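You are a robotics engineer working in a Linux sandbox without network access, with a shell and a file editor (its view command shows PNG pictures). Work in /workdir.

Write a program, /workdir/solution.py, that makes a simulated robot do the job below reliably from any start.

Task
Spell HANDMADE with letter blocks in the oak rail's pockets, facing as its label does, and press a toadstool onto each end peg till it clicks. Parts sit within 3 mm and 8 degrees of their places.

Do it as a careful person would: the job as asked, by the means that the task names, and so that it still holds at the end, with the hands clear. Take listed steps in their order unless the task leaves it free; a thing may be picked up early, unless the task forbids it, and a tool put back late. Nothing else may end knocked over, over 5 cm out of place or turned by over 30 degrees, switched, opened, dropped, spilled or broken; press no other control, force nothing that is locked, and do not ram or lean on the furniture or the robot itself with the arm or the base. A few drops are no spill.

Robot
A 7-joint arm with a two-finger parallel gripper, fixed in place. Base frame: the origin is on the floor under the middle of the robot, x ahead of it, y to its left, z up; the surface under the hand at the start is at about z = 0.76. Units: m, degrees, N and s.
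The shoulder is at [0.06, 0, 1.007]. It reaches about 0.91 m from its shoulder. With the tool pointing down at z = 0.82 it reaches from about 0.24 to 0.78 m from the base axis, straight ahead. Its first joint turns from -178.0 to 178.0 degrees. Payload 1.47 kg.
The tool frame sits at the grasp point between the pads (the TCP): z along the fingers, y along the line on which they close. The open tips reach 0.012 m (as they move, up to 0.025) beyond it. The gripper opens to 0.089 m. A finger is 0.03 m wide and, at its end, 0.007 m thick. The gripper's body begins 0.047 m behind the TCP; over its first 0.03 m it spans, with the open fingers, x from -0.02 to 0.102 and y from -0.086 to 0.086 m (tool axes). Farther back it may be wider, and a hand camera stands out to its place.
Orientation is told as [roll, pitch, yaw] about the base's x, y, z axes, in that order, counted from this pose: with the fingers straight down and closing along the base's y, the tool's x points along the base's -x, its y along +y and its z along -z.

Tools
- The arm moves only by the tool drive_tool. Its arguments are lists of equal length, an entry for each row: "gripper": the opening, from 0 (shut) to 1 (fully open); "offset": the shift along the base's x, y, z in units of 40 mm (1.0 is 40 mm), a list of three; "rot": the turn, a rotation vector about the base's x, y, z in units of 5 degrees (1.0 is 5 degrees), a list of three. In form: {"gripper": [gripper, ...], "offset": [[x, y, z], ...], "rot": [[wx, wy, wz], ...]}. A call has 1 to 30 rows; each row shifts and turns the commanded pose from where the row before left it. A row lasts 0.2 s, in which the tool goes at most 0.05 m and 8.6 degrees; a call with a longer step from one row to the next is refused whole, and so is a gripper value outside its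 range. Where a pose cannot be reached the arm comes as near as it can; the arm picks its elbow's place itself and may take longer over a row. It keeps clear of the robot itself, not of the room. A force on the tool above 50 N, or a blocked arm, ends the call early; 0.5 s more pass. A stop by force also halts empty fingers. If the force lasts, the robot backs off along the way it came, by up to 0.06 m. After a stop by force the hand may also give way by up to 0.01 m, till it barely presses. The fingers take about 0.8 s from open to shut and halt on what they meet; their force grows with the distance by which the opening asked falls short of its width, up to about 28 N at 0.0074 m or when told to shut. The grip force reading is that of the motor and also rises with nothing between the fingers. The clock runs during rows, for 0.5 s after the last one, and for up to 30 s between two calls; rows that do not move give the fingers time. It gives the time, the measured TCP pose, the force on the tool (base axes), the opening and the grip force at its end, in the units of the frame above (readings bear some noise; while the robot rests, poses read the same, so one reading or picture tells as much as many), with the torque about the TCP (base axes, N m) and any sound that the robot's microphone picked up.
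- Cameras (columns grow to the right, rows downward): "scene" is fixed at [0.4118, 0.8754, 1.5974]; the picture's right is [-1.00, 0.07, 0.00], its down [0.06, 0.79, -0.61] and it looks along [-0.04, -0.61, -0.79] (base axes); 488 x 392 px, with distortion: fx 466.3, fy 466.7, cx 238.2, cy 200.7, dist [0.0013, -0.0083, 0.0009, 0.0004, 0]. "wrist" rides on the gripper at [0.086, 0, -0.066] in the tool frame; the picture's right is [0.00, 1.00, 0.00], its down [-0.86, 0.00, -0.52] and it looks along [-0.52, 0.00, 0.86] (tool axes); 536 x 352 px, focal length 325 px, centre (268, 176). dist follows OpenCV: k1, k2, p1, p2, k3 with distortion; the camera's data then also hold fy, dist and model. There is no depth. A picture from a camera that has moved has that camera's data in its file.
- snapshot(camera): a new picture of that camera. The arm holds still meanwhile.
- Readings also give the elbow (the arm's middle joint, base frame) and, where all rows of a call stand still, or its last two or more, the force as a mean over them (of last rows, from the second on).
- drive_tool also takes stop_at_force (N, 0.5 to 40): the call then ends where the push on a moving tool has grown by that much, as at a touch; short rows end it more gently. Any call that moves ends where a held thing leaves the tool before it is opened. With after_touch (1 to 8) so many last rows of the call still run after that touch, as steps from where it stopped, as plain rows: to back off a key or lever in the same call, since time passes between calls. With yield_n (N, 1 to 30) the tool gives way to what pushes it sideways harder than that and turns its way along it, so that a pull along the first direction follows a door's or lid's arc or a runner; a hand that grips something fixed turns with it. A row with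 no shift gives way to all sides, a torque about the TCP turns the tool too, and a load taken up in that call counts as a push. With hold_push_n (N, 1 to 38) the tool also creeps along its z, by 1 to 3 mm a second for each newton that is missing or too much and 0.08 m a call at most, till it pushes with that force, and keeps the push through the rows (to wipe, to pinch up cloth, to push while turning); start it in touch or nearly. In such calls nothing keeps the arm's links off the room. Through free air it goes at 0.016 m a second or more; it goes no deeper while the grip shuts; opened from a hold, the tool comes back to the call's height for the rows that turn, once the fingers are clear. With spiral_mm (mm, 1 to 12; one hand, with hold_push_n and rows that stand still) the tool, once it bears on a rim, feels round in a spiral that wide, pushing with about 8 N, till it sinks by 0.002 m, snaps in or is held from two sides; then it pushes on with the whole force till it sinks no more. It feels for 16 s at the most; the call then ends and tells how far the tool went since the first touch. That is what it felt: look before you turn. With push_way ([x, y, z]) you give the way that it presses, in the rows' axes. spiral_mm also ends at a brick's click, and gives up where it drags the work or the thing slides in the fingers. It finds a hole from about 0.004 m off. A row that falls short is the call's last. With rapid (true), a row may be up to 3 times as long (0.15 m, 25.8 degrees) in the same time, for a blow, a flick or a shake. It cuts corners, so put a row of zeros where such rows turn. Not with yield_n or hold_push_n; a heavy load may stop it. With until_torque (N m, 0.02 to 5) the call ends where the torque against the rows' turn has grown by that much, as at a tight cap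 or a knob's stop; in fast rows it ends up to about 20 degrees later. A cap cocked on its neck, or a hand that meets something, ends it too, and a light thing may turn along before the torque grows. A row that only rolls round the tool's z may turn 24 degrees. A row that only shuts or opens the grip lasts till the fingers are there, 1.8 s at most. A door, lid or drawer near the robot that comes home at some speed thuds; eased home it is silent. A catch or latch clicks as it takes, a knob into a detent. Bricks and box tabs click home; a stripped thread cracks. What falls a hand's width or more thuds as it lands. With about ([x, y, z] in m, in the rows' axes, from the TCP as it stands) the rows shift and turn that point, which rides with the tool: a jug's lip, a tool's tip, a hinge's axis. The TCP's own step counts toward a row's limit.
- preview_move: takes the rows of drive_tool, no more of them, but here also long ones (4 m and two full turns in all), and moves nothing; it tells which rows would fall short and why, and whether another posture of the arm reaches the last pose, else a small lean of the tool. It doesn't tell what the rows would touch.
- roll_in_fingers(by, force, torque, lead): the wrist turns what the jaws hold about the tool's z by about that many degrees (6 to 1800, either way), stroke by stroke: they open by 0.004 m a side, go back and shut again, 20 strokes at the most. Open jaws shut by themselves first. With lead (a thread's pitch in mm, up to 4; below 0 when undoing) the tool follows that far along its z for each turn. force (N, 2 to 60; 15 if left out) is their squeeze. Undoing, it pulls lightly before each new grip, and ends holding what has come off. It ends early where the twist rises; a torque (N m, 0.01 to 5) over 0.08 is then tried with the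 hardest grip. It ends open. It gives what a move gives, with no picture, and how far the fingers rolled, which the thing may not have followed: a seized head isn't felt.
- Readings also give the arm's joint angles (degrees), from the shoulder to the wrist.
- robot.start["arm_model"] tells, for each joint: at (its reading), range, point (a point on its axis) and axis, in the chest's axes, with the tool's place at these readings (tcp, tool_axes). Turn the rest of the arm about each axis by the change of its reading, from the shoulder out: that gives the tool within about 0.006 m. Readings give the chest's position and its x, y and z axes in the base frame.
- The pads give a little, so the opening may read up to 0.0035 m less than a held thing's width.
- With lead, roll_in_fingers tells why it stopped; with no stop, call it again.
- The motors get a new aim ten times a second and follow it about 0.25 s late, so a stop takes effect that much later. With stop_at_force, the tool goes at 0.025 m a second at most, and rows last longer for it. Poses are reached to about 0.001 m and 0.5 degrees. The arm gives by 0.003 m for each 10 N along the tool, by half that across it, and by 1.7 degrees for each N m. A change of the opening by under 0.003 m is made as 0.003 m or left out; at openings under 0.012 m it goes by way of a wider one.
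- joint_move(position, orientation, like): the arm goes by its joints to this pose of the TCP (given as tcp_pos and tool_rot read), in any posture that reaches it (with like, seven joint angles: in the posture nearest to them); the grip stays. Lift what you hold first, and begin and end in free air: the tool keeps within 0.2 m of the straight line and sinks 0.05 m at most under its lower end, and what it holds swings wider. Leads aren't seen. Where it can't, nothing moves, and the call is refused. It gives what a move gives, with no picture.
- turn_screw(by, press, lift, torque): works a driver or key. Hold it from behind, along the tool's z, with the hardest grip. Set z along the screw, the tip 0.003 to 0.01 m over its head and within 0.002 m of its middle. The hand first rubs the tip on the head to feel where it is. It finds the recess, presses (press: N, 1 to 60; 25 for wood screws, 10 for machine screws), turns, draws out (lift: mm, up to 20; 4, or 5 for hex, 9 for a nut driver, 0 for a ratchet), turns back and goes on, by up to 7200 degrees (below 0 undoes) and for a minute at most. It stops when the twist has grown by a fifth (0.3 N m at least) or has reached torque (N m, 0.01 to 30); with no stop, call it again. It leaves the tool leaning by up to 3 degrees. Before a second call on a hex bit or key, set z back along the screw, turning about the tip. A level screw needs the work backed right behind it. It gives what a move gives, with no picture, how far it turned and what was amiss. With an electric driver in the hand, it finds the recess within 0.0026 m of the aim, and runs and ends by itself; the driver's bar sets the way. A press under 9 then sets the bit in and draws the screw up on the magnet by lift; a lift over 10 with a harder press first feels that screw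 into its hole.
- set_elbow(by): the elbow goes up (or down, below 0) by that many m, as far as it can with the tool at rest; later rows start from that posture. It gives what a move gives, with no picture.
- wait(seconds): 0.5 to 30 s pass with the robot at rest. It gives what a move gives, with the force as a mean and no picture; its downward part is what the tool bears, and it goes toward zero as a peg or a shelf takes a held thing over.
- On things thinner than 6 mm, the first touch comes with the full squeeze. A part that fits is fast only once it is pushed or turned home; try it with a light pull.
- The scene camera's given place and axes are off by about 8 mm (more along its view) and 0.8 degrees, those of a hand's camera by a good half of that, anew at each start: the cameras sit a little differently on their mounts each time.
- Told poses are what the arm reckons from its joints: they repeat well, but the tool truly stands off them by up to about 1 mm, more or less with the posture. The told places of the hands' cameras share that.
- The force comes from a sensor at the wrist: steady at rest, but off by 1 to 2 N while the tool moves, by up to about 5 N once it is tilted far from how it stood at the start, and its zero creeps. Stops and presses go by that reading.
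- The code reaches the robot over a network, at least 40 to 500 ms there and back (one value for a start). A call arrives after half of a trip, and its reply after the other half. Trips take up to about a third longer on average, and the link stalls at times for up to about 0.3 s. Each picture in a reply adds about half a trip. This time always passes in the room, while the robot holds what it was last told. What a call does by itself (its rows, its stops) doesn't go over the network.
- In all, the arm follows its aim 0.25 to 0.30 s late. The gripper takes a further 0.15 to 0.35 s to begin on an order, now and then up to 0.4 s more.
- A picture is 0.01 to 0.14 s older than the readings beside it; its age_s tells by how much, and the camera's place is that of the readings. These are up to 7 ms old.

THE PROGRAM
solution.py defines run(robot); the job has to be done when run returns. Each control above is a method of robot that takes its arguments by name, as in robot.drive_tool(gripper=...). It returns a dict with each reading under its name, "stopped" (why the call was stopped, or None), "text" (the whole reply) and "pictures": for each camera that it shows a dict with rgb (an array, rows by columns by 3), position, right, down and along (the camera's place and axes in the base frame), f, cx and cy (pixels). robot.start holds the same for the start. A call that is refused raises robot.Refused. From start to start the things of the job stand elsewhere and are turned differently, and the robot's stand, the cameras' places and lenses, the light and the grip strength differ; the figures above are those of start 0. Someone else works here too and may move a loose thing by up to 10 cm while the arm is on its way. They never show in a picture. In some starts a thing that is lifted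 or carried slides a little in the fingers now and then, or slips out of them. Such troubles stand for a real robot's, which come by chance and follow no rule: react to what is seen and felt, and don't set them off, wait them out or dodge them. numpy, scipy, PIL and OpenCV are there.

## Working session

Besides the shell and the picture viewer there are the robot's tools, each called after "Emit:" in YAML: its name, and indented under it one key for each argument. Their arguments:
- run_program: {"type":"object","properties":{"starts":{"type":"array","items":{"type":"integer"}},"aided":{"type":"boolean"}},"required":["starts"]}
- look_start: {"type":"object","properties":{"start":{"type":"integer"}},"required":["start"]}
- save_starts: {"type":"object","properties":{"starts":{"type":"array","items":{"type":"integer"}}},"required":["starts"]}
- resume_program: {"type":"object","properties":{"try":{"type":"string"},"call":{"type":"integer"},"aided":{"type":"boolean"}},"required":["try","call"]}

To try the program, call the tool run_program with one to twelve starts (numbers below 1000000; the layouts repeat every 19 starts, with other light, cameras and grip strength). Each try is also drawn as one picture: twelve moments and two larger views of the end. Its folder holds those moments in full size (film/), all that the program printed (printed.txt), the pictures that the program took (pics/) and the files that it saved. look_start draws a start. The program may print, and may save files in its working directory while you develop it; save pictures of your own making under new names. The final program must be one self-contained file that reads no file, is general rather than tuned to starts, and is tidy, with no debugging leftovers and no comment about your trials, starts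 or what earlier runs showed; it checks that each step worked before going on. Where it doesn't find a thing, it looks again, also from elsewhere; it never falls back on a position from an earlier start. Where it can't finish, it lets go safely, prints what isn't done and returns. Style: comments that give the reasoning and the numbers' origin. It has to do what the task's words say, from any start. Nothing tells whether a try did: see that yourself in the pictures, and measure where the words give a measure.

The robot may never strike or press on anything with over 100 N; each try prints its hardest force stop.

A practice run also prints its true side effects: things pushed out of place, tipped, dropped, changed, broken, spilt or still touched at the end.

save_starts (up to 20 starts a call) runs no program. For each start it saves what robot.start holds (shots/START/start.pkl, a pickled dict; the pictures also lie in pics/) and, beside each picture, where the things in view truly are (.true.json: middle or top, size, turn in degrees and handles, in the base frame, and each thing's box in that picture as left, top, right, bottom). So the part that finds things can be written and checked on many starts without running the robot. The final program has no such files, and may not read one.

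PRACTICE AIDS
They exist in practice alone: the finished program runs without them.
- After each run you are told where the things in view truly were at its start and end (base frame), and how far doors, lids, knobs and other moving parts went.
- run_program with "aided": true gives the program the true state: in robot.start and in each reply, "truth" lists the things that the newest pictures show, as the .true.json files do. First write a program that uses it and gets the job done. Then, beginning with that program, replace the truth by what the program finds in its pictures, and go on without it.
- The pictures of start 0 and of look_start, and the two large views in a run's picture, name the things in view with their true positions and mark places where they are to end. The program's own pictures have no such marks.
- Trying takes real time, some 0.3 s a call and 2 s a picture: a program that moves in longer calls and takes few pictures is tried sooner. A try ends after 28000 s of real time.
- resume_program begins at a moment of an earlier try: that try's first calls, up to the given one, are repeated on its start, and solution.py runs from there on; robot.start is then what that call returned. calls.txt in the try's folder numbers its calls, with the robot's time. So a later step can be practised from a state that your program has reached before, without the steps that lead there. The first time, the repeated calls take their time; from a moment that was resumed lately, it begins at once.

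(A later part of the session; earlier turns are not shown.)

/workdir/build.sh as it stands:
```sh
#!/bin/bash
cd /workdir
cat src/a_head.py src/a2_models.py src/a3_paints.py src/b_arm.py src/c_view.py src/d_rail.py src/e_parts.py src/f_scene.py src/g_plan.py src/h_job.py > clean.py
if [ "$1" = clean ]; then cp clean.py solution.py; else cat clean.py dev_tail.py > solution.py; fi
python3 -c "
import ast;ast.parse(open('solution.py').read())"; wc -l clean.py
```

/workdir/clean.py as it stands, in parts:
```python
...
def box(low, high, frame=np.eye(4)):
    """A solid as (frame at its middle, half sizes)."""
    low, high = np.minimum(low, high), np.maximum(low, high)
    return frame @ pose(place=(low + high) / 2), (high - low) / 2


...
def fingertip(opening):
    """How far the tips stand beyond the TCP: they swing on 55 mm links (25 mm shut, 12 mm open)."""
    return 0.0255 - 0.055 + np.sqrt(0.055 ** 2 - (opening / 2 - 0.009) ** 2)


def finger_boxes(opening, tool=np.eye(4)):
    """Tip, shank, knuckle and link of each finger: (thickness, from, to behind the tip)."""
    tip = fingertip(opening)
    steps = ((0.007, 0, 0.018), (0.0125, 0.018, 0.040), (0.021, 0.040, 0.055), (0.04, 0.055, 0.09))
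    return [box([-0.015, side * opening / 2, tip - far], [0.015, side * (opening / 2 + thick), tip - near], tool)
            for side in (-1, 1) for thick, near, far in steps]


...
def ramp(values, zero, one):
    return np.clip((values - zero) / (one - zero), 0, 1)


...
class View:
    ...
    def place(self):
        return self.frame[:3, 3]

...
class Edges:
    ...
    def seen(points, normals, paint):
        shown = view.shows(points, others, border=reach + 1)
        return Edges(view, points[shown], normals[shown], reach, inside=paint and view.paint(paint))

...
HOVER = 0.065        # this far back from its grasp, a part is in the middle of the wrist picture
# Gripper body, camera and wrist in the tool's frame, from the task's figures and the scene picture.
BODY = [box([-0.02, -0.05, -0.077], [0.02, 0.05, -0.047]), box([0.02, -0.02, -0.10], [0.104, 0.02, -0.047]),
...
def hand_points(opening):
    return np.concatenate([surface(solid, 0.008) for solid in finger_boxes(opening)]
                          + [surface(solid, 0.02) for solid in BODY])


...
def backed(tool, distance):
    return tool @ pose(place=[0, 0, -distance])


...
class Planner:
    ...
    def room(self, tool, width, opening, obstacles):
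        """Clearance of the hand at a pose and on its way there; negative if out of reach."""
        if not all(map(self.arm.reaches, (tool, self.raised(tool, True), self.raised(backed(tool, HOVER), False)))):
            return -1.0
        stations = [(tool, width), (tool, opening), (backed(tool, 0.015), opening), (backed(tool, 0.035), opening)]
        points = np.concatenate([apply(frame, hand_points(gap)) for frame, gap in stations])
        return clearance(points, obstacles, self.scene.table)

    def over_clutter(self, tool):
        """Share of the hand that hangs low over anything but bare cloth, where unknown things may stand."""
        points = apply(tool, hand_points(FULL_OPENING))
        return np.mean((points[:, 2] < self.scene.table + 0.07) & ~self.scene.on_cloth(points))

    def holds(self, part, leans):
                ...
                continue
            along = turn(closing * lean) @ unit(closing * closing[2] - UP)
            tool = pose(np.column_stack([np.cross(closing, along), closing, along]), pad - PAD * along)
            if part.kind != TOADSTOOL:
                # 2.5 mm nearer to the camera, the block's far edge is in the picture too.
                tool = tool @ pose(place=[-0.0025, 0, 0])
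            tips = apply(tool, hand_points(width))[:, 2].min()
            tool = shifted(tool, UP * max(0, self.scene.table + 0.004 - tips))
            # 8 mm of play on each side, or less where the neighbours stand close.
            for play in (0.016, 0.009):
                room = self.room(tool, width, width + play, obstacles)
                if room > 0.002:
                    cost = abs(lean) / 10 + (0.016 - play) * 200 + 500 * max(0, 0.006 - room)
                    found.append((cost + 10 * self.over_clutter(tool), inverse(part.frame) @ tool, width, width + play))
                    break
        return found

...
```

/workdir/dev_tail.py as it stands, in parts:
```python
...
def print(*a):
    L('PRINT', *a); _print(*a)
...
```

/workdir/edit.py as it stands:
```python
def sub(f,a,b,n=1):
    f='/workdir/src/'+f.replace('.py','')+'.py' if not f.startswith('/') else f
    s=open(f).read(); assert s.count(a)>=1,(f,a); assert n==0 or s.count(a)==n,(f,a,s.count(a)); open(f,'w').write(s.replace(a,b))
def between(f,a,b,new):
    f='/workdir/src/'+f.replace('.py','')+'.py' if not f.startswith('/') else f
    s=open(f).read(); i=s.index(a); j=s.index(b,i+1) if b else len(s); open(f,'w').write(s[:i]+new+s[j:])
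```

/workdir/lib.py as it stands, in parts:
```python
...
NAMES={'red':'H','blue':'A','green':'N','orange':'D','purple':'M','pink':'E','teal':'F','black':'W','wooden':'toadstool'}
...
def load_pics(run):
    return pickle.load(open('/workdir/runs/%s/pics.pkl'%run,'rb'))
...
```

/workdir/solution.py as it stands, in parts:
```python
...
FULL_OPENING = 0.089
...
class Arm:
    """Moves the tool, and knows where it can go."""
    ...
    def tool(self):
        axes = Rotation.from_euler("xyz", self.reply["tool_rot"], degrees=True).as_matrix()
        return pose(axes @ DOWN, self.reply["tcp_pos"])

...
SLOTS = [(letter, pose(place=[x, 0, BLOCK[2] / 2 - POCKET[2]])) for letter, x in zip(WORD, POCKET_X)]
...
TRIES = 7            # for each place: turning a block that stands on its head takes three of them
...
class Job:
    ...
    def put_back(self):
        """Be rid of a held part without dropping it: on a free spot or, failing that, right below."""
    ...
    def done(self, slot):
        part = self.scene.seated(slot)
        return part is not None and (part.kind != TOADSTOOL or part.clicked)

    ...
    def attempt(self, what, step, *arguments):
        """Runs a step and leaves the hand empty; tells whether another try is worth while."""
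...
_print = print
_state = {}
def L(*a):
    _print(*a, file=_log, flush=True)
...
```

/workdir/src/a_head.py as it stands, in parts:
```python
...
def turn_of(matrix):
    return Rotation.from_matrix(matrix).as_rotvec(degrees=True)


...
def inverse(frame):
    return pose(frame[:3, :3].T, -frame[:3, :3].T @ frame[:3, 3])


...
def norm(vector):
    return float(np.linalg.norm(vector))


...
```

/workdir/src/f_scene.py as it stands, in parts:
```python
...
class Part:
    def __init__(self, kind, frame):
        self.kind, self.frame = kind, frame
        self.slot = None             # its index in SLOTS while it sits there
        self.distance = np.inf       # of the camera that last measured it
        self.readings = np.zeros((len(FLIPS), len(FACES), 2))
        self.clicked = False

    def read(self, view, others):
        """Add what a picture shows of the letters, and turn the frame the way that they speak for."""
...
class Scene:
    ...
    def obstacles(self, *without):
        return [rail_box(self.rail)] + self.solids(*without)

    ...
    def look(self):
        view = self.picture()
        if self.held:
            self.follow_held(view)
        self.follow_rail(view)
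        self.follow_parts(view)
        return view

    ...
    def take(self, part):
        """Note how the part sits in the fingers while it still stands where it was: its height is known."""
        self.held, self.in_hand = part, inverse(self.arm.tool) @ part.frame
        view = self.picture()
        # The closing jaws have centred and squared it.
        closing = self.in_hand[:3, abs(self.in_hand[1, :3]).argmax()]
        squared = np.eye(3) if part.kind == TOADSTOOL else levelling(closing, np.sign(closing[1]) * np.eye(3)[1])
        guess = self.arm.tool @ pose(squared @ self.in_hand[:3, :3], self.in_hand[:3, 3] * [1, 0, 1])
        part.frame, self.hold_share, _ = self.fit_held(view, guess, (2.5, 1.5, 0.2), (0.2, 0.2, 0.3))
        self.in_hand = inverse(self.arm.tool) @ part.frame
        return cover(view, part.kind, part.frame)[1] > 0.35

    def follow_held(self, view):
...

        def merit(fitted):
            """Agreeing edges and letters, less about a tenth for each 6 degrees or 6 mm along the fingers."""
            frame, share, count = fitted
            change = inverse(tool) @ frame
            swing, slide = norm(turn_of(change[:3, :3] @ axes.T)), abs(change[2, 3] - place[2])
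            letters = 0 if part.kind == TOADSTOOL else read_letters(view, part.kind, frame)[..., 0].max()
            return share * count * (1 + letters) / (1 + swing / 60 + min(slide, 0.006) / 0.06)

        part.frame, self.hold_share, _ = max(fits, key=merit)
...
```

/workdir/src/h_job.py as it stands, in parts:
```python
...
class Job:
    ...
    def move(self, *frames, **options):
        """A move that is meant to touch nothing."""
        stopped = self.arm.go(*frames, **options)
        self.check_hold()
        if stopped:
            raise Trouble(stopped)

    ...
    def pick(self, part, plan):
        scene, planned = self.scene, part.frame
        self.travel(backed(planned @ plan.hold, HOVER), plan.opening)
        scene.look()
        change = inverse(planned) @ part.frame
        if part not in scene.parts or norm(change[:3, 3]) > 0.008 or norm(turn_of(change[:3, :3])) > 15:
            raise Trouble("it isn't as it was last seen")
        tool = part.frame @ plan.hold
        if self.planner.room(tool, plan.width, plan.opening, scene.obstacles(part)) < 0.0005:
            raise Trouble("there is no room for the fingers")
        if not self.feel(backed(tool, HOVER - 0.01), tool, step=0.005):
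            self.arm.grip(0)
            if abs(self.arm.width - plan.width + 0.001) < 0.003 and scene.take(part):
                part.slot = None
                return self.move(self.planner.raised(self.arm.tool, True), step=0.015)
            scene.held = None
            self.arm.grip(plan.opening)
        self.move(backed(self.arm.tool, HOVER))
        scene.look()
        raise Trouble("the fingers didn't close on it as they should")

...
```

```bash
cd /workdir && cat > p4.py <<'E'
from edit import *
between('f_scene','        def merit(fitted):','        part.frame, self.hold_share','''        def merit(fitted):
            """Agreeing edges. Most holds stay as they are, so a swing or a slide has to explain clearly more."""
            frame, share, count = fitted
            change = inverse(tool) @ frame
            swing, slide = norm(turn_of(change[:3, :3] @ axes.T)), abs(change[2, 3] - place[2])
            return share * count / (1 + swing / 60 + 0.25 * ramp(slide, 0, 0.0015))

''')
between('a2_models','def finger_boxes(',None,'''# Tip, shank, knuckle and link of a finger as (thickness, from, to behind the tip).
FINGER = ((0.007, 0, 0.018), (0.0125, 0.018, 0.040), (0.021, 0.040, 0.055), (0.04, 0.055, 0.09))
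# The same with its steps filled in, since an edge that passes close by would catch on them.
PADDED_FINGER = ((0.008, 0, 0.007), (0.0125, 0.007, 0.022), (0.017, 0.022, 0.036), (0.021, 0.036, 0.055),
                 (0.04, 0.055, 0.09))


def finger_boxes(opening, tool=np.eye(4), shape=FINGER):
    tip = fingertip(opening)
    return [box([-0.015, side * opening / 2, tip - far], [0.015, side * (opening / 2 + thick), tip - near], tool)
            for side in (-1, 1) for thick, near, far in shape]


''')
sub('g_plan','for solid in finger_boxes(opening)]','for solid in finger_boxes(opening, shape=PADDED_FINGER)]')
between('g_plan','            # 8 mm of play on each side','        return found','''            hold = inverse(part.frame) @ tool
            failed = sum(norm(turn_of(hold[:3, :3] @ other[:3, :3].T)) < 8 for other in part.failed_holds)
            cost = abs(lean) / 10 + 10 * self.over_clutter(tool) + 2 * failed
            # 8 mm of play on each side, or less where the neighbours stand close.
            for play in (0.016, 0.012, 0.008):
                room = self.room(tool, width, width + play, obstacles)
                if room > 0.002:
                    found.append((cost + (0.016 - play) * 200 + 500 * max(0, 0.007 - room), hold, width, width + play))
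                if room > 0.007 or room == OUT_OF_REACH:
                    break
''')
sub('g_plan','            return -1.0\n','            return OUT_OF_REACH\n')
sub('g_plan','on its way there; negative if out of reach."""','on its way there."""')
sub('g_plan','# Gripper body, camera','OUT_OF_REACH = -1.0  # in place of a clearance\n# Gripper body, camera')
sub('f_scene','''        self.clicked = False
''','''        self.clicked = False
        self.failed_holds = []
''')
sub('h_job','''        self.move(backed(self.arm.tool, HOVER))
        scene.look()
        raise''','''        part.failed_holds.append(plan.hold)
        self.move(backed(self.arm.tool, HOVER))
        scene.look()
        raise''')
sub('h_job','scene.obstacles(part)) < 0.0005:','scene.obstacles(part)) < 0:')
E
python3 p4.py; ./build.sh; cat t10.py | head -50
```

```text
1800 clean.py
from lib import *
from montage import montage
ims=[]
for f in sorted(glob.glob('runs/*/survey.pkl')):
    p,t0,log=pickle.load(open(f,'rb'));r,m=pickle.load(open(f.replace('survey','cal2'),'rb'))
    for l in log:
        v=View(l[1],m,finger_boxes(.089,l[3]))
        for k,T,_ in true_things(l[2]):
            if k!=TOADSTOOL: continue
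            d=norm(T[:3,3]-v.place)
            if d<0.27 and v.shows(apply(T,hull_points(k)),[rail_box(r)]).mean()>.97:
                F,share,n=fit_part([v],k,T,ON_TABLE,(5,4,3,2),[rail_box(r)])
                c=v.project(F[:3,3]);s=int(0.035*v.focal/d);z=300/(2*s)
                M=np.array([[z,0,150-z*c[0]],[0,z,150-z*c[1]]])
                im=cv2.warpAffine(l[1]['rgb'][:,:,::-1].copy(),M,(300,300),flags=cv2.INTER_CUBIC)
                for e in part_edges(v,k,F,2):
                    for q,a in zip(v.project(e.points),e.agreeing()): cv2.circle(im,tuple(np.round(M@[*q,1]).astype(int).tolist()),1,(0,255,0) if a else (255,0,0),-1)
                ims.append((angle_between(v.place-T[:3,3],UP),im,'%.0f %.2f %d'%(angle_between(v.place-T[:3,3],UP),share,dotted(v,F))))
ims.sort(key=lambda i:i[0]);print(len(ims))
ims=[ims[int(i)] for i in np.linspace(0,len(ims)-1,15)]
montage([i[1] for i in ims],'v/a.png',5,1.0,[i[2] for i in ims])
```

```bash
cd /workdir && cat > fault_drop.py <<'E'

# ================= fault injection: drops =================
_rng = None
_ONLY = [8, 0, 9, 1]
_drops = collections.Counter()
_drive3 = Arm.drive
def _dropping(arm, offsets, turns, **k):
    global _rng
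    job = _state['job']; sc = job.scene
    if _rng is None: _rng = np.random.default_rng(int(abs(sum(job.robot.start['tcp_pos'])) * 1e4) + 1)
    if sc.held and not k and len(offsets) > 9 and arm.tool[2, 3] > 0.89 and _drops[_state['slot']] < 1:
        _drops[_state['slot']] += 1
        n = int(_rng.integers(0, len(offsets) - 3))
        L('DROP', sc.held.kind, 'row', n, 'of', len(offsets))
        g = [0.0] * n + [(arm.width + 0.012) / FULL_OPENING] * 4
        arm.reply = arm.robot.drive_tool(gripper=g, offset=offsets[:n + 4], rot=turns[:n + 4])
        arm.reply = arm.robot.drive_tool(gripper=[0.0], offset=[[0, 0, 0]], rot=[[0, 0, 0]])
        return 'left'
    return _drive3(arm, offsets, turns, **k)
Arm.drive = _dropping
def _work(self):
    self.attempt('rail', self.survey)
    for _ in range(2):
        for slot in _ONLY:
            _state['slot'] = slot
            for _ in range(TRIES):
                if self.done(slot) or not self.attempt(SLOTS[slot][0], self.fill, slot): break
    _print('RESULT', [self.done(s) for s in _ONLY])
Job.work = _work
Job.finish = lambda self: self.put_back()
E
./build.sh; cat fault_drop.py >> solution.py
```

```text
1800 clean.py
```

Emit:
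run_program:
  starts: [2,4,8,13,10,12]
  aided: true

```text
start 2: the program ran to its end; ended at 681 s after 277 calls; force stops 0; side effects: none; picture: runs/015_start2/film.png
truly, at the start (base frame, m): oak sign rail middle [0.322, 0.378, 0.785], turned -45.0 degrees; red letter block middle [0.453, 0.103, 0.785], turned -93.0 degrees; blue letter block middle [0.106, 0.544, 0.785], turned -87.0 degrees; green letter block middle [0.292, 0.295, 0.785], turned -163.0 degrees; orange letter block middle [0.57, 0.143, 0.785], turned 151.0 degrees; purple letter block middle [0.442, 0.354, 0.785], turned -137.0 degrees; blue letter block middle [0.339, 0.255, 0.785], turned 177.0 degrees; orange letter block middle [0.128, 0.396, 0.785], turned -105.0 degrees; pink letter block middle [0.271, 0.203, 0.785], turned 149.0 degrees; wooden toadstool middle [0.068, 0.617, 0.783], turned -92.0 degrees; wooden toadstool middle [0.366, 0.191, 0.783], turned -121.0 degrees; bag of carded green buttons middle [0.323, 0.585, 0.765], turned -31.0 degrees; teal letter block middle [0.191, 0.297, 0.785], turned -65.0 degrees; cream gift card middle [0.421, 0.477, 0.76], turned -31.0 degrees; black letter block middle [0.042, 0.523, 0.785], turned -39.0 degrees; bag of carded blue buttons middle [0.233, 0.693, 0.765], turned -50.0 degrees
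truly, at the end (base frame, m): oak sign rail middle [0.321, 0.379, 0.785], turned -45.0 degrees; red letter block middle [0.433, 0.408, 0.771], turned 145.0 degrees; blue letter block middle [0.243, 0.456, 0.813], turned -45.0 degrees; green letter block middle [0.292, 0.295, 0.785], turned -163.0 degrees; orange letter block middle [0.57, 0.143, 0.785], turned 151.0 degrees; purple letter block middle [0.443, 0.355, 0.785], turned -137.0 degrees; blue letter block middle [0.339, 0.255, 0.785], turned 177.0 degrees; orange letter block middle [0.128, 0.396, 0.785], turned -105.0 degrees; pink letter block middle [0.271, 0.203, 0.785], turned 149.0 degrees; wooden toadstool middle [0.102, 0.626, 0.783], turned 169.0 degrees; wooden toadstool middle [0.178, 0.522, 0.824], turned -48.0 degrees; bag of carded blue buttons middle [0.233, 0.693, 0.765], turned -50.0 degrees; bag of carded red buttons middle [0.208, 0.81, 0.765], turned -41.0 degrees; black letter block middle [0.042, 0.523, 0.785], turned -39.0 degrees; bag of carded green buttons middle [0.323, 0.585, 0.765], turned -31.0 degrees; thread spool middle [0.399, 0.697, 0.781], turned -45.0 degrees
truly, parts that move: embosser lever turns from 0 (shut) to 30 (open) degrees: -0 at the start, -0 to -0 on the way, -0 at the end
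toadstool: it slipped out of the fingers
H: it slipped out of the fingers
H: no grasp was found
toadstool: none was found
H: no grasp was found
toadstool: none was found
RESULT [True, False, False, True]

start 4: the program ran to its end; ended at 1078 s after 473 calls; force stops 0; side effects: none; picture: runs/015_start4/film.png
truly, at the start (base frame, m): oak sign rail middle [0.423, 0.356, 0.785], turned -46.0 degrees; red letter block middle [0.649, 0.142, 0.785], turned -16.0 degrees; blue letter block middle [0.322, 0.335, 0.785], turned 87.0 degrees; green letter block middle [0.421, 0.247, 0.785], turned 100.0 degrees; orange letter block middle [0.332, 0.206, 0.785], turned 106.0 degrees; purple letter block middle [0.206, 0.454, 0.785], turned -159.0 degrees; blue letter block middle [0.229, 0.377, 0.785], turned -6.0 degrees; orange letter block middle [0.586, 0.138, 0.785], turned -54.0 degrees; pink letter block middle [0.522, 0.365, 0.785], turned -164.0 degrees; wooden toadstool middle [0.142, 0.421, 0.783], turned -26.0 degrees; wooden toadstool middle [0.416, 0.16, 0.783], turned 159.0 degrees; black letter block middle [0.148, 0.488, 0.785], turned -39.0 degrees; teal letter block middle [0.297, 0.262, 0.785], turned -65.0 degrees
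truly, at the end (base frame, m): oak sign rail middle [0.423, 0.356, 0.785], turned -46.0 degrees; red letter block middle [0.317, 0.467, 0.813], turned -46.0 degrees; blue letter block middle [0.318, 0.336, 0.785], turned 94.0 degrees; green letter block middle [0.421, 0.247, 0.785], turned 100.0 degrees; orange letter block middle [0.332, 0.206, 0.785], turned 106.0 degrees; blue letter block middle [0.229, 0.377, 0.785], turned -6.0 degrees; orange letter block middle [0.586, 0.138, 0.785], turned -54.0 degrees; pink letter block middle [0.534, 0.33, 0.771], turned -162.0 degrees; wooden toadstool middle [0.347, 0.345, 0.782], turned -139.0 degrees; teal letter block middle [0.297, 0.262, 0.785], turned -65.0 degrees; bag of carded green buttons middle [0.429, 0.55, 0.765], turned -31.0 degrees; cream gift card middle [0.528, 0.443, 0.76], turned -32.0 degrees; blue gift card middle [0.643, 0.354, 0.76], turned -54.0 degrees; bag of carded blue buttons middle [0.339, 0.658, 0.765], turned -50.0 degrees; marker pen middle [0.583, 0.569, 0.769], turned 35.0 degrees; thread spool middle [0.505, 0.661, 0.781], turned -45.0 degrees
truly, parts that move: embosser lever turns from 0 (shut) to 30 (open) degrees: -0 at the start, -0 to -0 on the way, -0 at the end
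toadstool: the fingers didn't close on it as they should
toadstool: it slipped out of the fingers
toadstool: no grasp was found
H: it slipped out of the fingers
H: it slipped out of the fingers
H: it slipped out of the fingers
toadstool: no grasp was found
A: the fingers didn't close on it as they should
A: the fingers didn't close on it as they should
A: the fingers didn't close on it as they should
A: the fingers didn't close on it as they should
A: the fingers didn't close on it as they should
A: the fingers didn't close on it as they should
A: the fingers didn't close on it as they should
toadstool: no grasp was found
toadstool: no grasp was found
A: the fingers didn't close on it as they should
A: the fingers didn't close on it as they should
A: the fingers didn't close on it as they should
A: the fingers didn't close on it as they should
A: the fingers didn't close on it as they should
A: the fingers didn't close on it as they should
A: the fingers didn't close on it as they should
RESULT [False, True, False, False]

start 8: the program ran to its end; ended at 1037 s after 441 calls; force stops 0; side effects: marker was pushed out of place; picture: runs/015_start8/film.png
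truly, at the start (base frame, m): oak sign rail middle [0.357, 0.343, 0.785], turned -45.0 degrees; red letter block middle [0.417, 0.167, 0.785], turned -167.0 degrees; blue letter block middle [0.162, 0.576, 0.785], turned -150.0 degrees; green letter block middle [0.308, 0.291, 0.785], turned -32.0 degrees; orange letter block middle [0.524, 0.295, 0.785], turned -23.0 degrees; purple letter block middle [0.289, 0.222, 0.785], turned -145.0 degrees; blue letter block middle [0.37, 0.211, 0.785], turned 158.0 degrees; orange letter block middle [0.461, 0.338, 0.785], turned 51.0 degrees; pink letter block middle [0.467, 0.132, 0.785], turned -102.0 degrees; wooden toadstool middle [0.026, 0.525, 0.783], turned -140.0 degrees; wooden toadstool middle [0.561, 0.135, 0.783], turned -131.0 degrees; teal letter block middle [0.226, 0.262, 0.785], turned -65.0 degrees
truly, at the end (base frame, m): oak sign rail middle [0.357, 0.343, 0.785], turned -45.0 degrees; red letter block middle [0.329, 0.467, 0.777], turned -107.0 degrees; blue letter block middle [0.119, 0.617, 0.785], turned 135.0 degrees; green letter block middle [0.308, 0.291, 0.785], turned -32.0 degrees; orange letter block middle [0.524, 0.295, 0.785], turned -23.0 degrees; purple letter block middle [0.289, 0.222, 0.785], turned -145.0 degrees; blue letter block middle [0.28, 0.421, 0.813], turned -45.0 degrees; orange letter block middle [0.461, 0.338, 0.785], turned 51.0 degrees; pink letter block middle [0.467, 0.132, 0.785], turned -102.0 degrees; wooden toadstool middle [0.148, 0.473, 0.779], turned -76.0 degrees; wooden toadstool middle [0.214, 0.487, 0.824], turned -171.0 degrees; bag of carded blue buttons middle [0.268, 0.658, 0.765], turned -50.0 degrees; bag of carded red buttons middle [0.244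, 0.774, 0.765], turned -41.0 degrees; black letter block middle [0.078, 0.488, 0.785], turned -39.0 degrees; bag of carded green buttons middle [0.358, 0.55, 0.765], turned -31.0 degrees; thread spool middle [0.435, 0.661, 0.781], turned -45.0 degrees
truly, parts that move: sealer arm turns from 0 (shut) to 20 (open) degrees: -0 at the start, -0 to -0 on the way, -0 at the end; embosser lever turns from 0 (shut) to 30 (open) degrees: -0 at the start, -0 to -0 on the way, -0 at the end
toadstool: it slipped out of the fingers
toadstool: the fingers didn't close on it as they should
H: it slipped out of the fingers
H: no grasp was found
toadstool: none was found
A: it slipped out of the fingers
H: no grasp was found
toadstool: stopped in row 5: the arm was blocked (arm near the robot's body); the commanded pose is now the measured one
toadstool: stopped in row 5: the arm was blocked (arm near the robot's body); the commanded pose is now the measured one
toadstool: none was found
RESULT [True, False, False, True]

start 13: the program ran to its end; ended at 996 s after 478 calls; force stops 0; side effects: none; picture: runs/015_start13/film.png
truly, at the start (base frame, m): oak sign rail middle [0.401, 0.491, 0.785], turned -45.0 degrees; red letter block middle [0.555, 0.465, 0.785], turned 88.0 degrees; blue letter block middle [0.224, 0.512, 0.785], turned 63.0 degrees; green letter block middle [0.41, 0.377, 0.785], turned -142.0 degrees; orange letter block middle [0.579, 0.204, 0.785], turned -158.0 degrees; purple letter block middle [0.24, 0.74, 0.785], turned -64.0 degrees; blue letter block middle [0.469, 0.325, 0.785], turned -55.0 degrees; orange letter block middle [0.286, 0.481, 0.785], turned -23.0 degrees; pink letter block middle [0.414, 0.284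, 0.785], turned -102.0 degrees; wooden toadstool middle [0.115, 0.574, 0.783], turned 127.0 degrees; wooden toadstool middle [0.651, 0.278, 0.783], turned -151.0 degrees; teal letter block middle [0.297, 0.403, 0.785], turned -65.0 degrees; black letter block middle [0.148, 0.629, 0.785], turned -39.0 degrees
truly, at the end (base frame, m): oak sign rail middle [0.401, 0.491, 0.785], turned -45.0 degrees; red letter block middle [0.201, 0.417, 0.771], turned -18.0 degrees; blue letter block middle [0.323, 0.568, 0.813], turned -45.0 degrees; green letter block middle [0.41, 0.377, 0.785], turned -142.0 degrees; orange letter block middle [0.579, 0.204, 0.785], turned -158.0 degrees; purple letter block middle [0.24, 0.74, 0.785], turned -64.0 degrees; blue letter block middle [0.469, 0.325, 0.785], turned -55.0 degrees; orange letter block middle [0.286, 0.481, 0.785], turned -23.0 degrees; pink letter block middle [0.414, 0.284, 0.785], turned -102.0 degrees; wooden toadstool middle [0.204, 0.568, 0.779], turned 2.0 degrees; wooden toadstool middle [0.256, 0.633, 0.824], turned -40.0 degrees; black letter block middle [0.148, 0.629, 0.785], turned -39.0 degrees; bag of carded blue buttons middle [0.339, 0.799, 0.765], turned -50.0 degrees; bag of carded red buttons middle [0.314, 0.916, 0.765], turned -41.0 degrees; bag of carded green buttons middle [0.429, 0.691, 0.764]; thread spool middle [0.505, 0.803, 0.781], turned -45.0 degrees
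truly, parts that move: embosser lever turns from 0 (shut) to 30 (open) degrees: -0 at the start, -0 to -0 on the way, -0 at the end
toadstool: it slipped out of the fingers
H: it slipped out of the fingers
toadstool: none was found
A: it slipped out of the fingers
toadstool: none was found
RESULT [True, False, False, True]

start 10: the program ran to its end; ended at 1215 s after 543 calls; force stops 0; side effects: none; picture: runs/015_start10/film.png
truly, at the start (base frame, m): oak sign rail middle [0.4, 0.375, 0.785], turned -44.0 degrees; red letter block middle [0.574, 0.08, 0.785], turned 6.0 degrees; blue letter block middle [0.273, 0.374, 0.785], turned -168.0 degrees; green letter block middle [0.405, 0.186, 0.785], turned -104.0 degrees; orange letter block middle [0.328, 0.235, 0.785], turned 33.0 degrees; purple letter block middle [0.163, 0.583, 0.785], turned -148.0 degrees; blue letter block middle [0.529, 0.35, 0.785], turned -34.0 degrees; orange letter block middle [0.122, 0.429, 0.785], turned -132.0 degrees; pink letter block middle [0.622, 0.188, 0.785], turned 57.0 degrees; wooden toadstool middle [0.202, 0.353, 0.783], turned 149.0 degrees; wooden toadstool middle [0.517, 0.135, 0.783], turned -132.0 degrees; teal letter block middle [0.262, 0.297, 0.785], turned -65.0 degrees; black letter block middle [0.113, 0.523, 0.785], turned -39.0 degrees; bag of carded green buttons middle [0.394, 0.585, 0.765], turned -31.0 degrees; cream gift card middle [0.491, 0.477, 0.76], turned -31.0 degrees; bag of carded blue buttons middle [0.304, 0.693, 0.765], turned -50.0 degrees
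truly, at the end (base frame, m): oak sign rail middle [0.4, 0.375, 0.785], turned -44.0 degrees; red letter block middle [0.289, 0.483, 0.813], turned -44.0 degrees; blue letter block middle [0.322, 0.451, 0.813], turned -44.0 degrees; green letter block middle [0.361, 0.175, 0.771], turned -71.0 degrees; orange letter block middle [0.328, 0.235, 0.785], turned 33.0 degrees; purple letter block middle [0.163, 0.583, 0.785], turned -148.0 degrees; blue letter block middle [0.529, 0.35, 0.785], turned -34.0 degrees; orange letter block middle [0.122, 0.429, 0.785], turned -132.0 degrees; pink letter block middle [0.622, 0.188, 0.785], turned 57.0 degrees; wooden toadstool middle [0.154, 0.445, 0.778], turned 46.0 degrees; wooden toadstool middle [0.254, 0.516, 0.824], turned -28.0 degrees; bag of carded green buttons middle [0.394, 0.585, 0.765], turned -31.0 degrees; teal letter block middle [0.262, 0.297, 0.785], turned -65.0 degrees; cream gift card middle [0.491, 0.477, 0.76], turned -31.0 degrees; black letter block middle [0.113, 0.523, 0.785], turned -39.0 degrees; bag of carded blue buttons middle [0.304, 0.693, 0.765], turned -50.0 degrees
truly, parts that move: embosser lever turns from 0 (shut) to 30 (open) degrees: -0 at the start, -0 to -0 on the way, -0 at the end
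toadstool: it slipped out of the fingers
toadstool: it isn't as it was last seen
H: it slipped out of the fingers
toadstool: none was found
A: it slipped out of the fingers
A: the fingers didn't close on it as they should
A: the fingers didn't close on it as they should
A: the fingers didn't close on it as they should
A: the fingers didn't close on it as they should
A: the fingers didn't close on it as they should
A: the fingers didn't close on it as they should
H: no grasp was found
toadstool: none was found
RESULT [True, False, False, True]

start 12: the program ran to its end; ended at 1023 s after 479 calls; force stops 0; side effects: none; picture: runs/015_start12/film.png
truly, at the start (base frame, m): oak sign rail middle [0.384, 0.397, 0.785], turned -46.0 degrees; red letter block middle [0.206, 0.415, 0.785], turned -130.0 degrees; blue letter block middle [0.128, 0.691, 0.785], turned -138.0 degrees; green letter block middle [0.315, 0.238, 0.785], turned 2.0 degrees; orange letter block middle [0.332, 0.321, 0.785], turned -29.0 degrees; purple letter block middle [0.118, 0.581, 0.785], turned 120.0 degrees; blue letter block middle [0.41, 0.256, 0.785], turned -1.0 degrees; orange letter block middle [0.135, 0.497, 0.785], turned 119.0 degrees; pink letter block middle [0.621, 0.134, 0.785], turned -8.0 degrees; wooden toadstool middle [0.045, 0.512, 0.783], turned -178.0 degrees; wooden toadstool middle [0.496, 0.048, 0.783], turned 19.0 degrees; teal letter block middle [0.226, 0.332, 0.785], turned -65.0 degrees; blue gift card middle [0.573, 0.424, 0.76], turned -54.0 degrees; cream gift card middle [0.456, 0.513, 0.76], turned -31.0 degrees; weighing bowl middle [0.675, 0.294, 0.783], turned -45.0 degrees
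truly, at the end (base frame, m): oak sign rail middle [0.384, 0.397, 0.785], turned -47.0 degrees; red letter block middle [0.191, 0.421, 0.777], turned -107.0 degrees; blue letter block middle [0.128, 0.691, 0.785], turned -138.0 degrees; green letter block middle [0.315, 0.238, 0.785], turned 2.0 degrees; orange letter block middle [0.332, 0.321, 0.785], turned -29.0 degrees; purple letter block middle [0.115, 0.584, 0.785], turned 110.0 degrees; blue letter block middle [0.309, 0.476, 0.813], turned -47.0 degrees; orange letter block middle [0.135, 0.497, 0.785], turned 119.0 degrees; wooden toadstool middle [0.096, 0.524, 0.779], turned 136.0 degrees; wooden toadstool middle [0.245, 0.544, 0.824], turned 156.0 degrees; bag of carded blue buttons middle [0.268, 0.728, 0.765], turned -50.0 degrees; bag of carded red buttons middle [0.244, 0.845, 0.765], turned -41.0 degrees; black letter block middle [0.078, 0.559, 0.785], turned -39.0 degrees; bag of carded green buttons middle [0.358, 0.62, 0.765], turned -31.0 degrees; thread spool middle [0.435, 0.732, 0.781], turned -45.0 degrees; sealer timer dial middle [0.432, 0.942, 0.793], turned to 0.0 degrees (shut 0.0, open 150.0)
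truly, parts that move: embosser lever turns from 0 (shut) to 30 (open) degrees: -0 at the start, -0 to -0 on the way, -0 at the end; sealer timer dial turns from 0 (shut) to 150 (open) degrees: 0 at the start, 0 to 0 on the way, 0 at the end
toadstool: it slipped out of the fingers
H: it slipped out of the fingers
toadstool: none was found
A: it slipped out of the fingers
toadstool: none was found
RESULT [True, False, False, True]
```

```bash
cd /workdir && for s in 13 12; do echo == $s; grep -vE "    go |railfit|PUT_BACK|FIT any_pose|held . slid|PIC" runs/015_start$s/log.txt | sed -n '14,200p' | cut -c1-175 | uniq | head -60; done
```

```text
== 13
SURVEY rail [399.88 491.84 799.97] -44.68322917073313 mount [-0.79 -0.02  5.54] [-0.35  0.28 -0.33]
   part D None [328.6 -79.5 -15. ][  -0.   -0. -113.] margin 0.62 d 0.33
   part toadstool None [328.   24.4 -16.5][-0.  -0.  46.8] margin 0.00 d 0.33
   part N None [ 86.7 -74.9 -15. ][ -0.    0.  -97.5] margin 0.88 d 0.19
   part H None [128.   90.2 -15. ][  0.    0.  133.3] margin 0.43 d 0.23
   part A None [165.8 -70.4 -15. ][ -0.   -0.  -10.2] margin 0.54 d 0.22
   part E None [ 155.3 -138.7  -14.9][  0.   -0.  -56.3] margin 1.01 d 0.25
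   part D None [-74.6 -88.  -15.1][-0.   0.  21.4] margin 0.61 d 0.20
   part F None [ -12.2 -135.8  -15.1][  0.    0.  -20.3] margin 0.57 d 0.23
   part A None [-140.8 -110.6  -15. ][  0.    0.  107.6] margin 1.14 d 0.22
   part W None [-277.9  -79.6  -15. ][ 0.  -0.   6.1] margin 0.47 d 0.30
   part toadstool None [-262.1 -142.7  -16.5][-0.   0.  43.9] margin 0.00 d 0.31
   part M None [-289.9   63.9  -15.1][ -0.    0.  -19.1] margin 0.63 d 0.30
FILL 8 toadstool cpu 9
    held toadstool slid [-0.8 -0.8 -0.2] [0.1 0.1 0. ] share 0.82 err [-1.1  0.1 -0.3] yaw 0/128 tilt 0/0
 PRESS_ON
DROP toadstool row 1 of 12
PRINT toadstool: it slipped out of the fingers
FILL 8 toadstool cpu 10
 SEARCH
 EXAMINE
   FIT identify toadstool [-193.6  -84.6  -19.4][-152.5   95.6    0. ] moved [-0.1 -0.1 -2.9] share 0.74 n 143 err [-1.4  0.1  1.2] yaw -109/2 tilt 180/180
 EXAMINE
    held toadstool slid [-0.6 -1.  -0.2] [0.4 0.  0. ] share 0.80 err [-2.2  0.3 -0.4] yaw 4/-152 tilt 0/1
 PRESS_ON
    held toadstool slid [ 2.6  0.  -0.1] [ 0.2  0.1 -0. ] share 0.80 err [-0.2  0.4  0.4] yaw 116/-40 tilt 0/0
    held toadstool slid [ 0.3  0.2 -0.5] [ 0.1 -0.   0. ] share 0.80 err [-0.7  0.3  0.4] yaw 115/-40 tilt 0/1
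 RELEASE
   FIT release toadstool [-202.8    0.    23.6][  0.   -0.  163.6] moved [ 0.1 -0.1  0.1] share 0.83 n 83 err [-1.2  0.5 -0.5] yaw 119/-40 tilt 0/0
FILL 0 H cpu 30
 INSERT
DROP H row 8 of 18
PRINT H: it slipped out of the fingers
FILL 0 H cpu 30
 SEARCH
 EXAMINE
   FIT identify H [-25.   92.2 -28.9][  41.8 -100.8 -100.8] moved [ 0.  -0.   0.6] share 0.95 n 220 err [-1.1  1.1  0.6] yaw -180/-180 tilt 90/90
 SET_DOWN
 RELEASE
   FIT release H [ -93.5 -195.4  -29.1][88.2 21.  21. ] moved [0.2 0.5 0. ] share 0.87 n 132 err [-1.4  0.1 -0. ] yaw -18/-18 tilt 90/90
FILL 0 H cpu 36
 SET_DOWN
 RELEASE
   FIT release H [ -93.2 -195.4  -29. ][88.2 21.2 21.2] moved [0.4 0.3 0.1] share 0.91 n 139 err [-1.1  0.9  0. ] yaw -18/-18 tilt 90/90
FILL 0 H cpu 37
 SET_DOWN
 RELEASE
   FIT release H [ -93.4 -195.4  -29. ][88.1 21.6 21.6] moved [-0.   0.5  0. ] share 0.92 n 140 err [-1.2  0.   0. ] yaw -17/-17 tilt 90/90
FILL 0 H cpu 39
 SET_DOWN
 RELEASE
   FIT release H [ -93.7 -195.   -28.9][88.2 21.3 21.3] moved [0.1 1.  0.1] share 0.93 n 142 err [-1.2  0.5  0.1] yaw -18/-18 tilt 90/90
FILL 0 H cpu 41
 SET_DOWN
 RELEASE
   FIT release H [ -92.9 -195.3  -29.1][88.2 21.1 21.1] moved [0.7 0.1 0. ] share 0.94 n 144 err [-0.9  0.6 -0. ] yaw -18/-18 tilt 90/90
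FILL 0 H cpu 42
 SET_DOWN
 RELEASE
   FIT release H [ -92.8 -194.6  -29.1][88.2 20.9 20.9] moved [0.7 0.7 0. ] share 0.90 n 137 err [-1.3  0.1 -0. ] yaw -18/-18 tilt 90/90
== 12
   part toadstool None [ 330.4 -159.4  -16.5][ 0.  -0.  42.1] margin 0.00 d 0.35
   part A None [120.1 -78.  -15.1][ 0.   0.  45.2] margin 0.50 d 0.21
   part N None [  67.7 -159.9  -15. ][ 0.  -0.  48.4] margin 0.44 d 0.28
   part F None [ -61.8 -159.5  -15. ][  0.    0.  -19.5] margin 0.49 d 0.29
   part H None [-135.8 -117.   -15. ][  0.   0. -84.] margin 0.96 d 0.24
   part M None [-317.4  -66.3  -15.1][  0.   -0.  165.5] margin 0.44 d 0.33
   part A None [-390.4   17.5  -15. ][  0.   -0.  -91.7] margin 0.51 d 0.34
   part toadstool None [-317.2 -167.5  -16.5][ 0.  -0.  47.9] margin 0.00 d 0.37
   part D None [ 18.8 -90.1 -15. ][ 0.   0.  20.7] margin 0.12 d 0.26
FILL 8 toadstool cpu 9
    NEW D [-243.3 -111.4  -14.8][  0.   -0.1 165.9]
    held toadstool slid [-0.7  1.4 -0.3] [-0.3  0.1  0. ] share 0.94 err [ 0.6 -1.6 -0.4] yaw 3/-178 tilt 0/1
 PRESS_ON
DROP toadstool row 5 of 10
PRINT toadstool: it slipped out of the fingers
FILL 8 toadstool cpu 10
 SEARCH
 EXAMINE
    NEW W [-328.6 -110.6  -15. ][ 0.  -0.   7.6]
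   FIT identify toadstool [-290.5 -122.9  -18.1][-180.    -1.1   -0. ] moved [-0.9 -0.6 -1.2] share 0.43 n 75 err [-0.3 -2.2  2.7] yaw -46/136 tilt 180/180
 EXAMINE
    held toadstool slid [-0.5  0.  -0. ] [ 0.1  0.2 -0. ] share 0.88 err [ 0.4 -1.  -0.7] yaw -4/19 tilt 0/0
 PRESS_ON
    held toadstool slid [-2.6 -0.6 -0.4] [ 0.1 -0.  -0. ] share 0.92 err [ 0.5 -1.7  0.6] yaw 134/157 tilt 0/0
    held toadstool slid [ 0.2 -0.2 -0.2] [0. 0. 0.] share 0.88 err [ 0.8 -1.5 -0.2] yaw 134/156 tilt 0/0
 RELEASE
   FIT release toadstool [-202.8   -0.1   23.5][  -0.    -0.  -177.8] moved [ 0.1 -0.2  0. ] share 0.98 n 94 err [ 0.6 -1.  -0.9] yaw 136/156 tilt 0/0
FILL 0 H cpu 30
 INSERT
DROP H row 6 of 12
PRINT H: it slipped out of the fingers
FILL 0 H cpu 31
 SEARCH
 EXAMINE
   FIT identify H [-104.1  -70.6  -22.7][-46.6 -81.  -46.6] moved [-0.  -0.   0.1] share 0.91 n 217 err [ 0.4 -1.  -0.1] yaw -71/-21 tilt 90/90
 SET_DOWN
 RELEASE
   FIT release H [-149.9 -123.5  -22.8][ 47.3  80.7 -47.3] moved [-0.3  0.6  0.1] share 0.94 n 131 err [ 0.5 -1.  -0.1] yaw -13/-107 tilt 90/90
FILL 0 H cpu 35
 SET_DOWN
 RELEASE
   FIT release H [-150.4 -123.6  -22.8][ 47.5  80.6 -47.5] moved [-0.3  0.8  0.1] share 0.89 n 126 err [ 0.1 -0.7 -0.1] yaw 49/-108 tilt 90/90
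FILL 0 H cpu 37
 SET_DOWN
 RELEASE
   FIT release H [-150.3 -123.1  -23. ][ 47.2  80.7 -47.2] moved [ 0.7  0.9 -0.1] share 0.88 n 124 err [ 0.5 -1.4 -0.3] yaw 53/-107 tilt 90/90
FILL 0 H cpu 38
 SET_DOWN
 RELEASE
   FIT release H [-150.7 -124.1  -23.1][ 47.4  80.7 -47.4] moved [-0.7  0.6 -0.2] share 0.84 n 119 err [ 0.5 -0.8 -0.4] yaw 69/-108 tilt 90/90
FILL 0 H cpu 40
 SET_DOWN
 RELEASE
   FIT release H [-150.4 -123.9  -23. ][ 47.8  80.5 -47.8] moved [ 0.4  0.2 -0.1] share 0.92 n 129 err [ 0.8 -0.9 -0.3] yaw 73/-108 tilt 90/90
FILL 0 H cpu 41
 SET_DOWN
 RELEASE
   FIT release H [-150.8 -124.2  -22.6][ 47.5  80.6 -47.5] moved [-0.4  0.4  0.4] share 0.99 n 119 err [ 0.3 -0.8  0.2] yaw 76/-107 tilt 90/90
FILL 9 toadstool cpu 43
 SEARCH
```

```bash
cd /workdir && cat > t22.py <<'E'
from lib import *
import os
for run in sorted(os.listdir('runs')):
    if not run.startswith(tuple(sys.argv[1:])): continue
    P=load_pics(run); seen=[]; out=[]
    for i,p in enumerate(P):
        for t in p['truth'] or []:
            c=np.array(t['centre'])
            if t['tilt']>15 and not any(h for *_,h in p['parts']) and ('letter' in t['name'] or 'toad' in t['name']) and not any(n==t['name'] and norm(c-o)<0.004 for n,o in seen):
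                seen.append((t['name'],c)); out.append((i,NAMES[t['name'].split()[0]],c.round(3).tolist(),t['tilt'],t['foot_top_z']))
    print(run,*out,sep='\n   ')
E
python3 t22.py 015
```

```text
Traceback (most recent call last):
  File "/workdir/t22.py", line 9, in <module>
    if t['tilt']>15 and not any(h for *_,h in p['parts']) and ('letter' in t['name'] or 'toad' in t['name']) and not any(n==t['name'] and norm(c-o)<0.004 for n,o in seen):
       ~^^^^^^^^
KeyError: 'tilt'
```

```bash
cd /workdir && grep -E "PICK|PRINT|DROP|GONE|NEW|identify" runs/015_start4/log.txt | sed -n '13,60p' | cut -c1-170 | uniq
```

```text
 PICK toadstool [-243.1 -158.9  -16.4][ 0.  -0.  42.3] lean 0->0 w 0.038 0.054 goal [-203.     0.    23.5][  0.   0. 100.] 8 cpu 10
    GONE toadstool None [-241.4 -158.2  -16.4][-0.   0.  45.1]
PRINT toadstool: the fingers didn't close on it as they should
 PICK toadstool [ 136.4 -142.3  -16.5][-0.   0.  46.4] lean 0->0 w 0.038 0.054 goal [-203.     0.    23.5][ 0.  0. 80.] 8 cpu 14
DROP toadstool row 3 of 16
PRINT toadstool: it slipped out of the fingers
   FIT identify toadstool [-36.8 -60.8 -19.3][179.9   6.4   0. ] moved [ 0.  -0.3 -2.6] share 0.56 n 91 err [ 1.  -0.8  1.5] yaw -42/-148 tilt 180/180
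PRINT toadstool: no grasp was found
 PICK H [311.8  13.3 -14.9][-0.  0. 29.] lean 0->0 w 0.022 0.038 goal [-154.    0.   13.][0. 0. 0.] 0 cpu 33
DROP H row 9 of 18
PRINT H: it slipped out of the fingers
    GONE E None [ 62.3  77.5 -15.4][   0.1    0.  -118.2]
   FIT identify H [  0.5 114.7 -28.7][   2.5 -126.1 -126.1] moved [0.  0.  0.8] share 1.00 n 229 err [ 0.4 -0.4 -0.2] yaw 136/-44 tilt 90/90
 PICK H [  0.5 114.7 -28.7][-90.   -1.8   1.8] lean 0->0 w 0.034 0.05 goal [ 151.6 -136.7  -29.5][  -8.9  123.  -123. ] None cpu 36
PRINT H: it slipped out of the fingers
   FIT identify H [ 153.  -133.7  -28.7][-89.8  -6.7   6.7] moved [ 0.  -0.   0.4] share 0.97 n 223 err [ 0.8 -0.6  0.4] yaw -38/142 tilt 90/90
 PICK H [ 153.  -133.7  -28.7][  -9.2  122.8 -122.8] lean 30->60 w 0.034 0.05 goal [ 193.  -202.6  -15.1][  0.   0. 180.] None cpu 38
 PICK H [ 193.3 -203.6  -15.2][  -0.     0.  -179.1] lean 0->0 w 0.022 0.038 goal [-154.   -0.   13.][0. 0. 0.] 0 cpu 40
PRINT H: it slipped out of the fingers
    NEW H [ 153.9 -145.3  -15.1][  0.    0.  146.6]
 PICK H [ 153.6 -145.3  -15.1][  0.    0.  146.4] lean 0->0 w 0.022 0.038 goal [-154.   -0.   13.][0. 0. 0.] 0 cpu 41
   FIT identify toadstool [-36.9 -60.8 -19.4][ 72.5 164.7   0. ] moved [-0.1 -0.2 -2.7] share 0.68 n 113 err [ 1.  -0.6  1.5] yaw 86/-148 tilt 180/180
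PRINT toadstool: no grasp was found
 PICK A [-55.4 -88.1 -15.8][  0.1   0.1 132.7] lean 0->0 w 0.022 0.038 goal [-110.    0.   13.][0. 0. 0.] 1 cpu 63
PRINT A: the fingers didn't close on it as they should
 PICK A [-56.8 -89.8 -15.5][  0.1   0.1 135.6] lean 10->10 w 0.022 0.038 goal [-110.    0.   13.][0. 0. 0.] 1 cpu 64
PRINT A: the fingers didn't close on it as they should
 PICK A [-57.1 -90.3 -16.2][  0.1   0.  138.7] lean 0->0 w 0.022 0.038 goal [-110.   -0.   13.][0. 0. 0.] 1 cpu 65
PRINT A: the fingers didn't close on it as they should
 PICK A [-58.4 -90.3 -15. ][  0.1   0.  138.6] lean 0->0 w 0.022 0.038 goal [-110.    0.   13.][0. 0. 0.] 1 cpu 66
PRINT A: the fingers didn't close on it as they should
 PICK A [-57.4 -90.5 -15.8][  0.1  -0.  137.8] lean 20->20 w 0.022 0.038 goal [-110.    0.   13.][0. 0. 0.] 1 cpu 67
PRINT A: the fingers didn't close on it as they should
 PICK A [-58.1 -90.7 -15.2][  0.2  -0.  138.2] lean 10->10 w 0.022 0.038 goal [-110.    0.   13.][0. 0. 0.] 1 cpu 68
PRINT A: the fingers didn't close on it as they should
 PICK A [-58.3 -90.2 -14.9][  0.2  -0.1 138.4] lean 10->10 w 0.022 0.038 goal [-110.   -0.   13.][0. 0. 0.] 1 cpu 69
PRINT A: the fingers didn't close on it as they should
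PRINT toadstool: no grasp was found
 PICK A [-57.5 -90.1 -15.5][  0.2   0.  137.8] lean 10->10 w 0.022 0.038 goal [-110.    0.   13.][0. 0. 0.] 1 cpu 119
PRINT A: the fingers didn't close on it as they should
 PICK A [-57.3 -90.3 -16. ][  0.2   0.  139.2] lean 10->10 w 0.022 0.038 goal [-110.    0.   13.][0. 0. 0.] 1 cpu 120
PRINT A: the fingers didn't close on it as they should
 PICK A [-57.3 -90.4 -15.7][  0.2  -0.  139.2] lean 0->0 w 0.022 0.038 goal [-110.    0.   13.][0. 0. 0.] 1 cpu 121
PRINT A: the fingers didn't close on it as they should
 PICK A [-58.2 -90.5 -14.5][  0.2  -0.  139.1] lean 20->20 w 0.022 0.038 goal [-110.    0.   13.][0. 0. 0.] 1 cpu 122
PRINT A: the fingers didn't close on it as they should
 PICK A [-58.7 -90.5 -14.8][  0.2  -0.1 140.1] lean 20->20 w 0.022 0.038 goal [-110.    0.   13.][0. 0. 0.] 1 cpu 123
```

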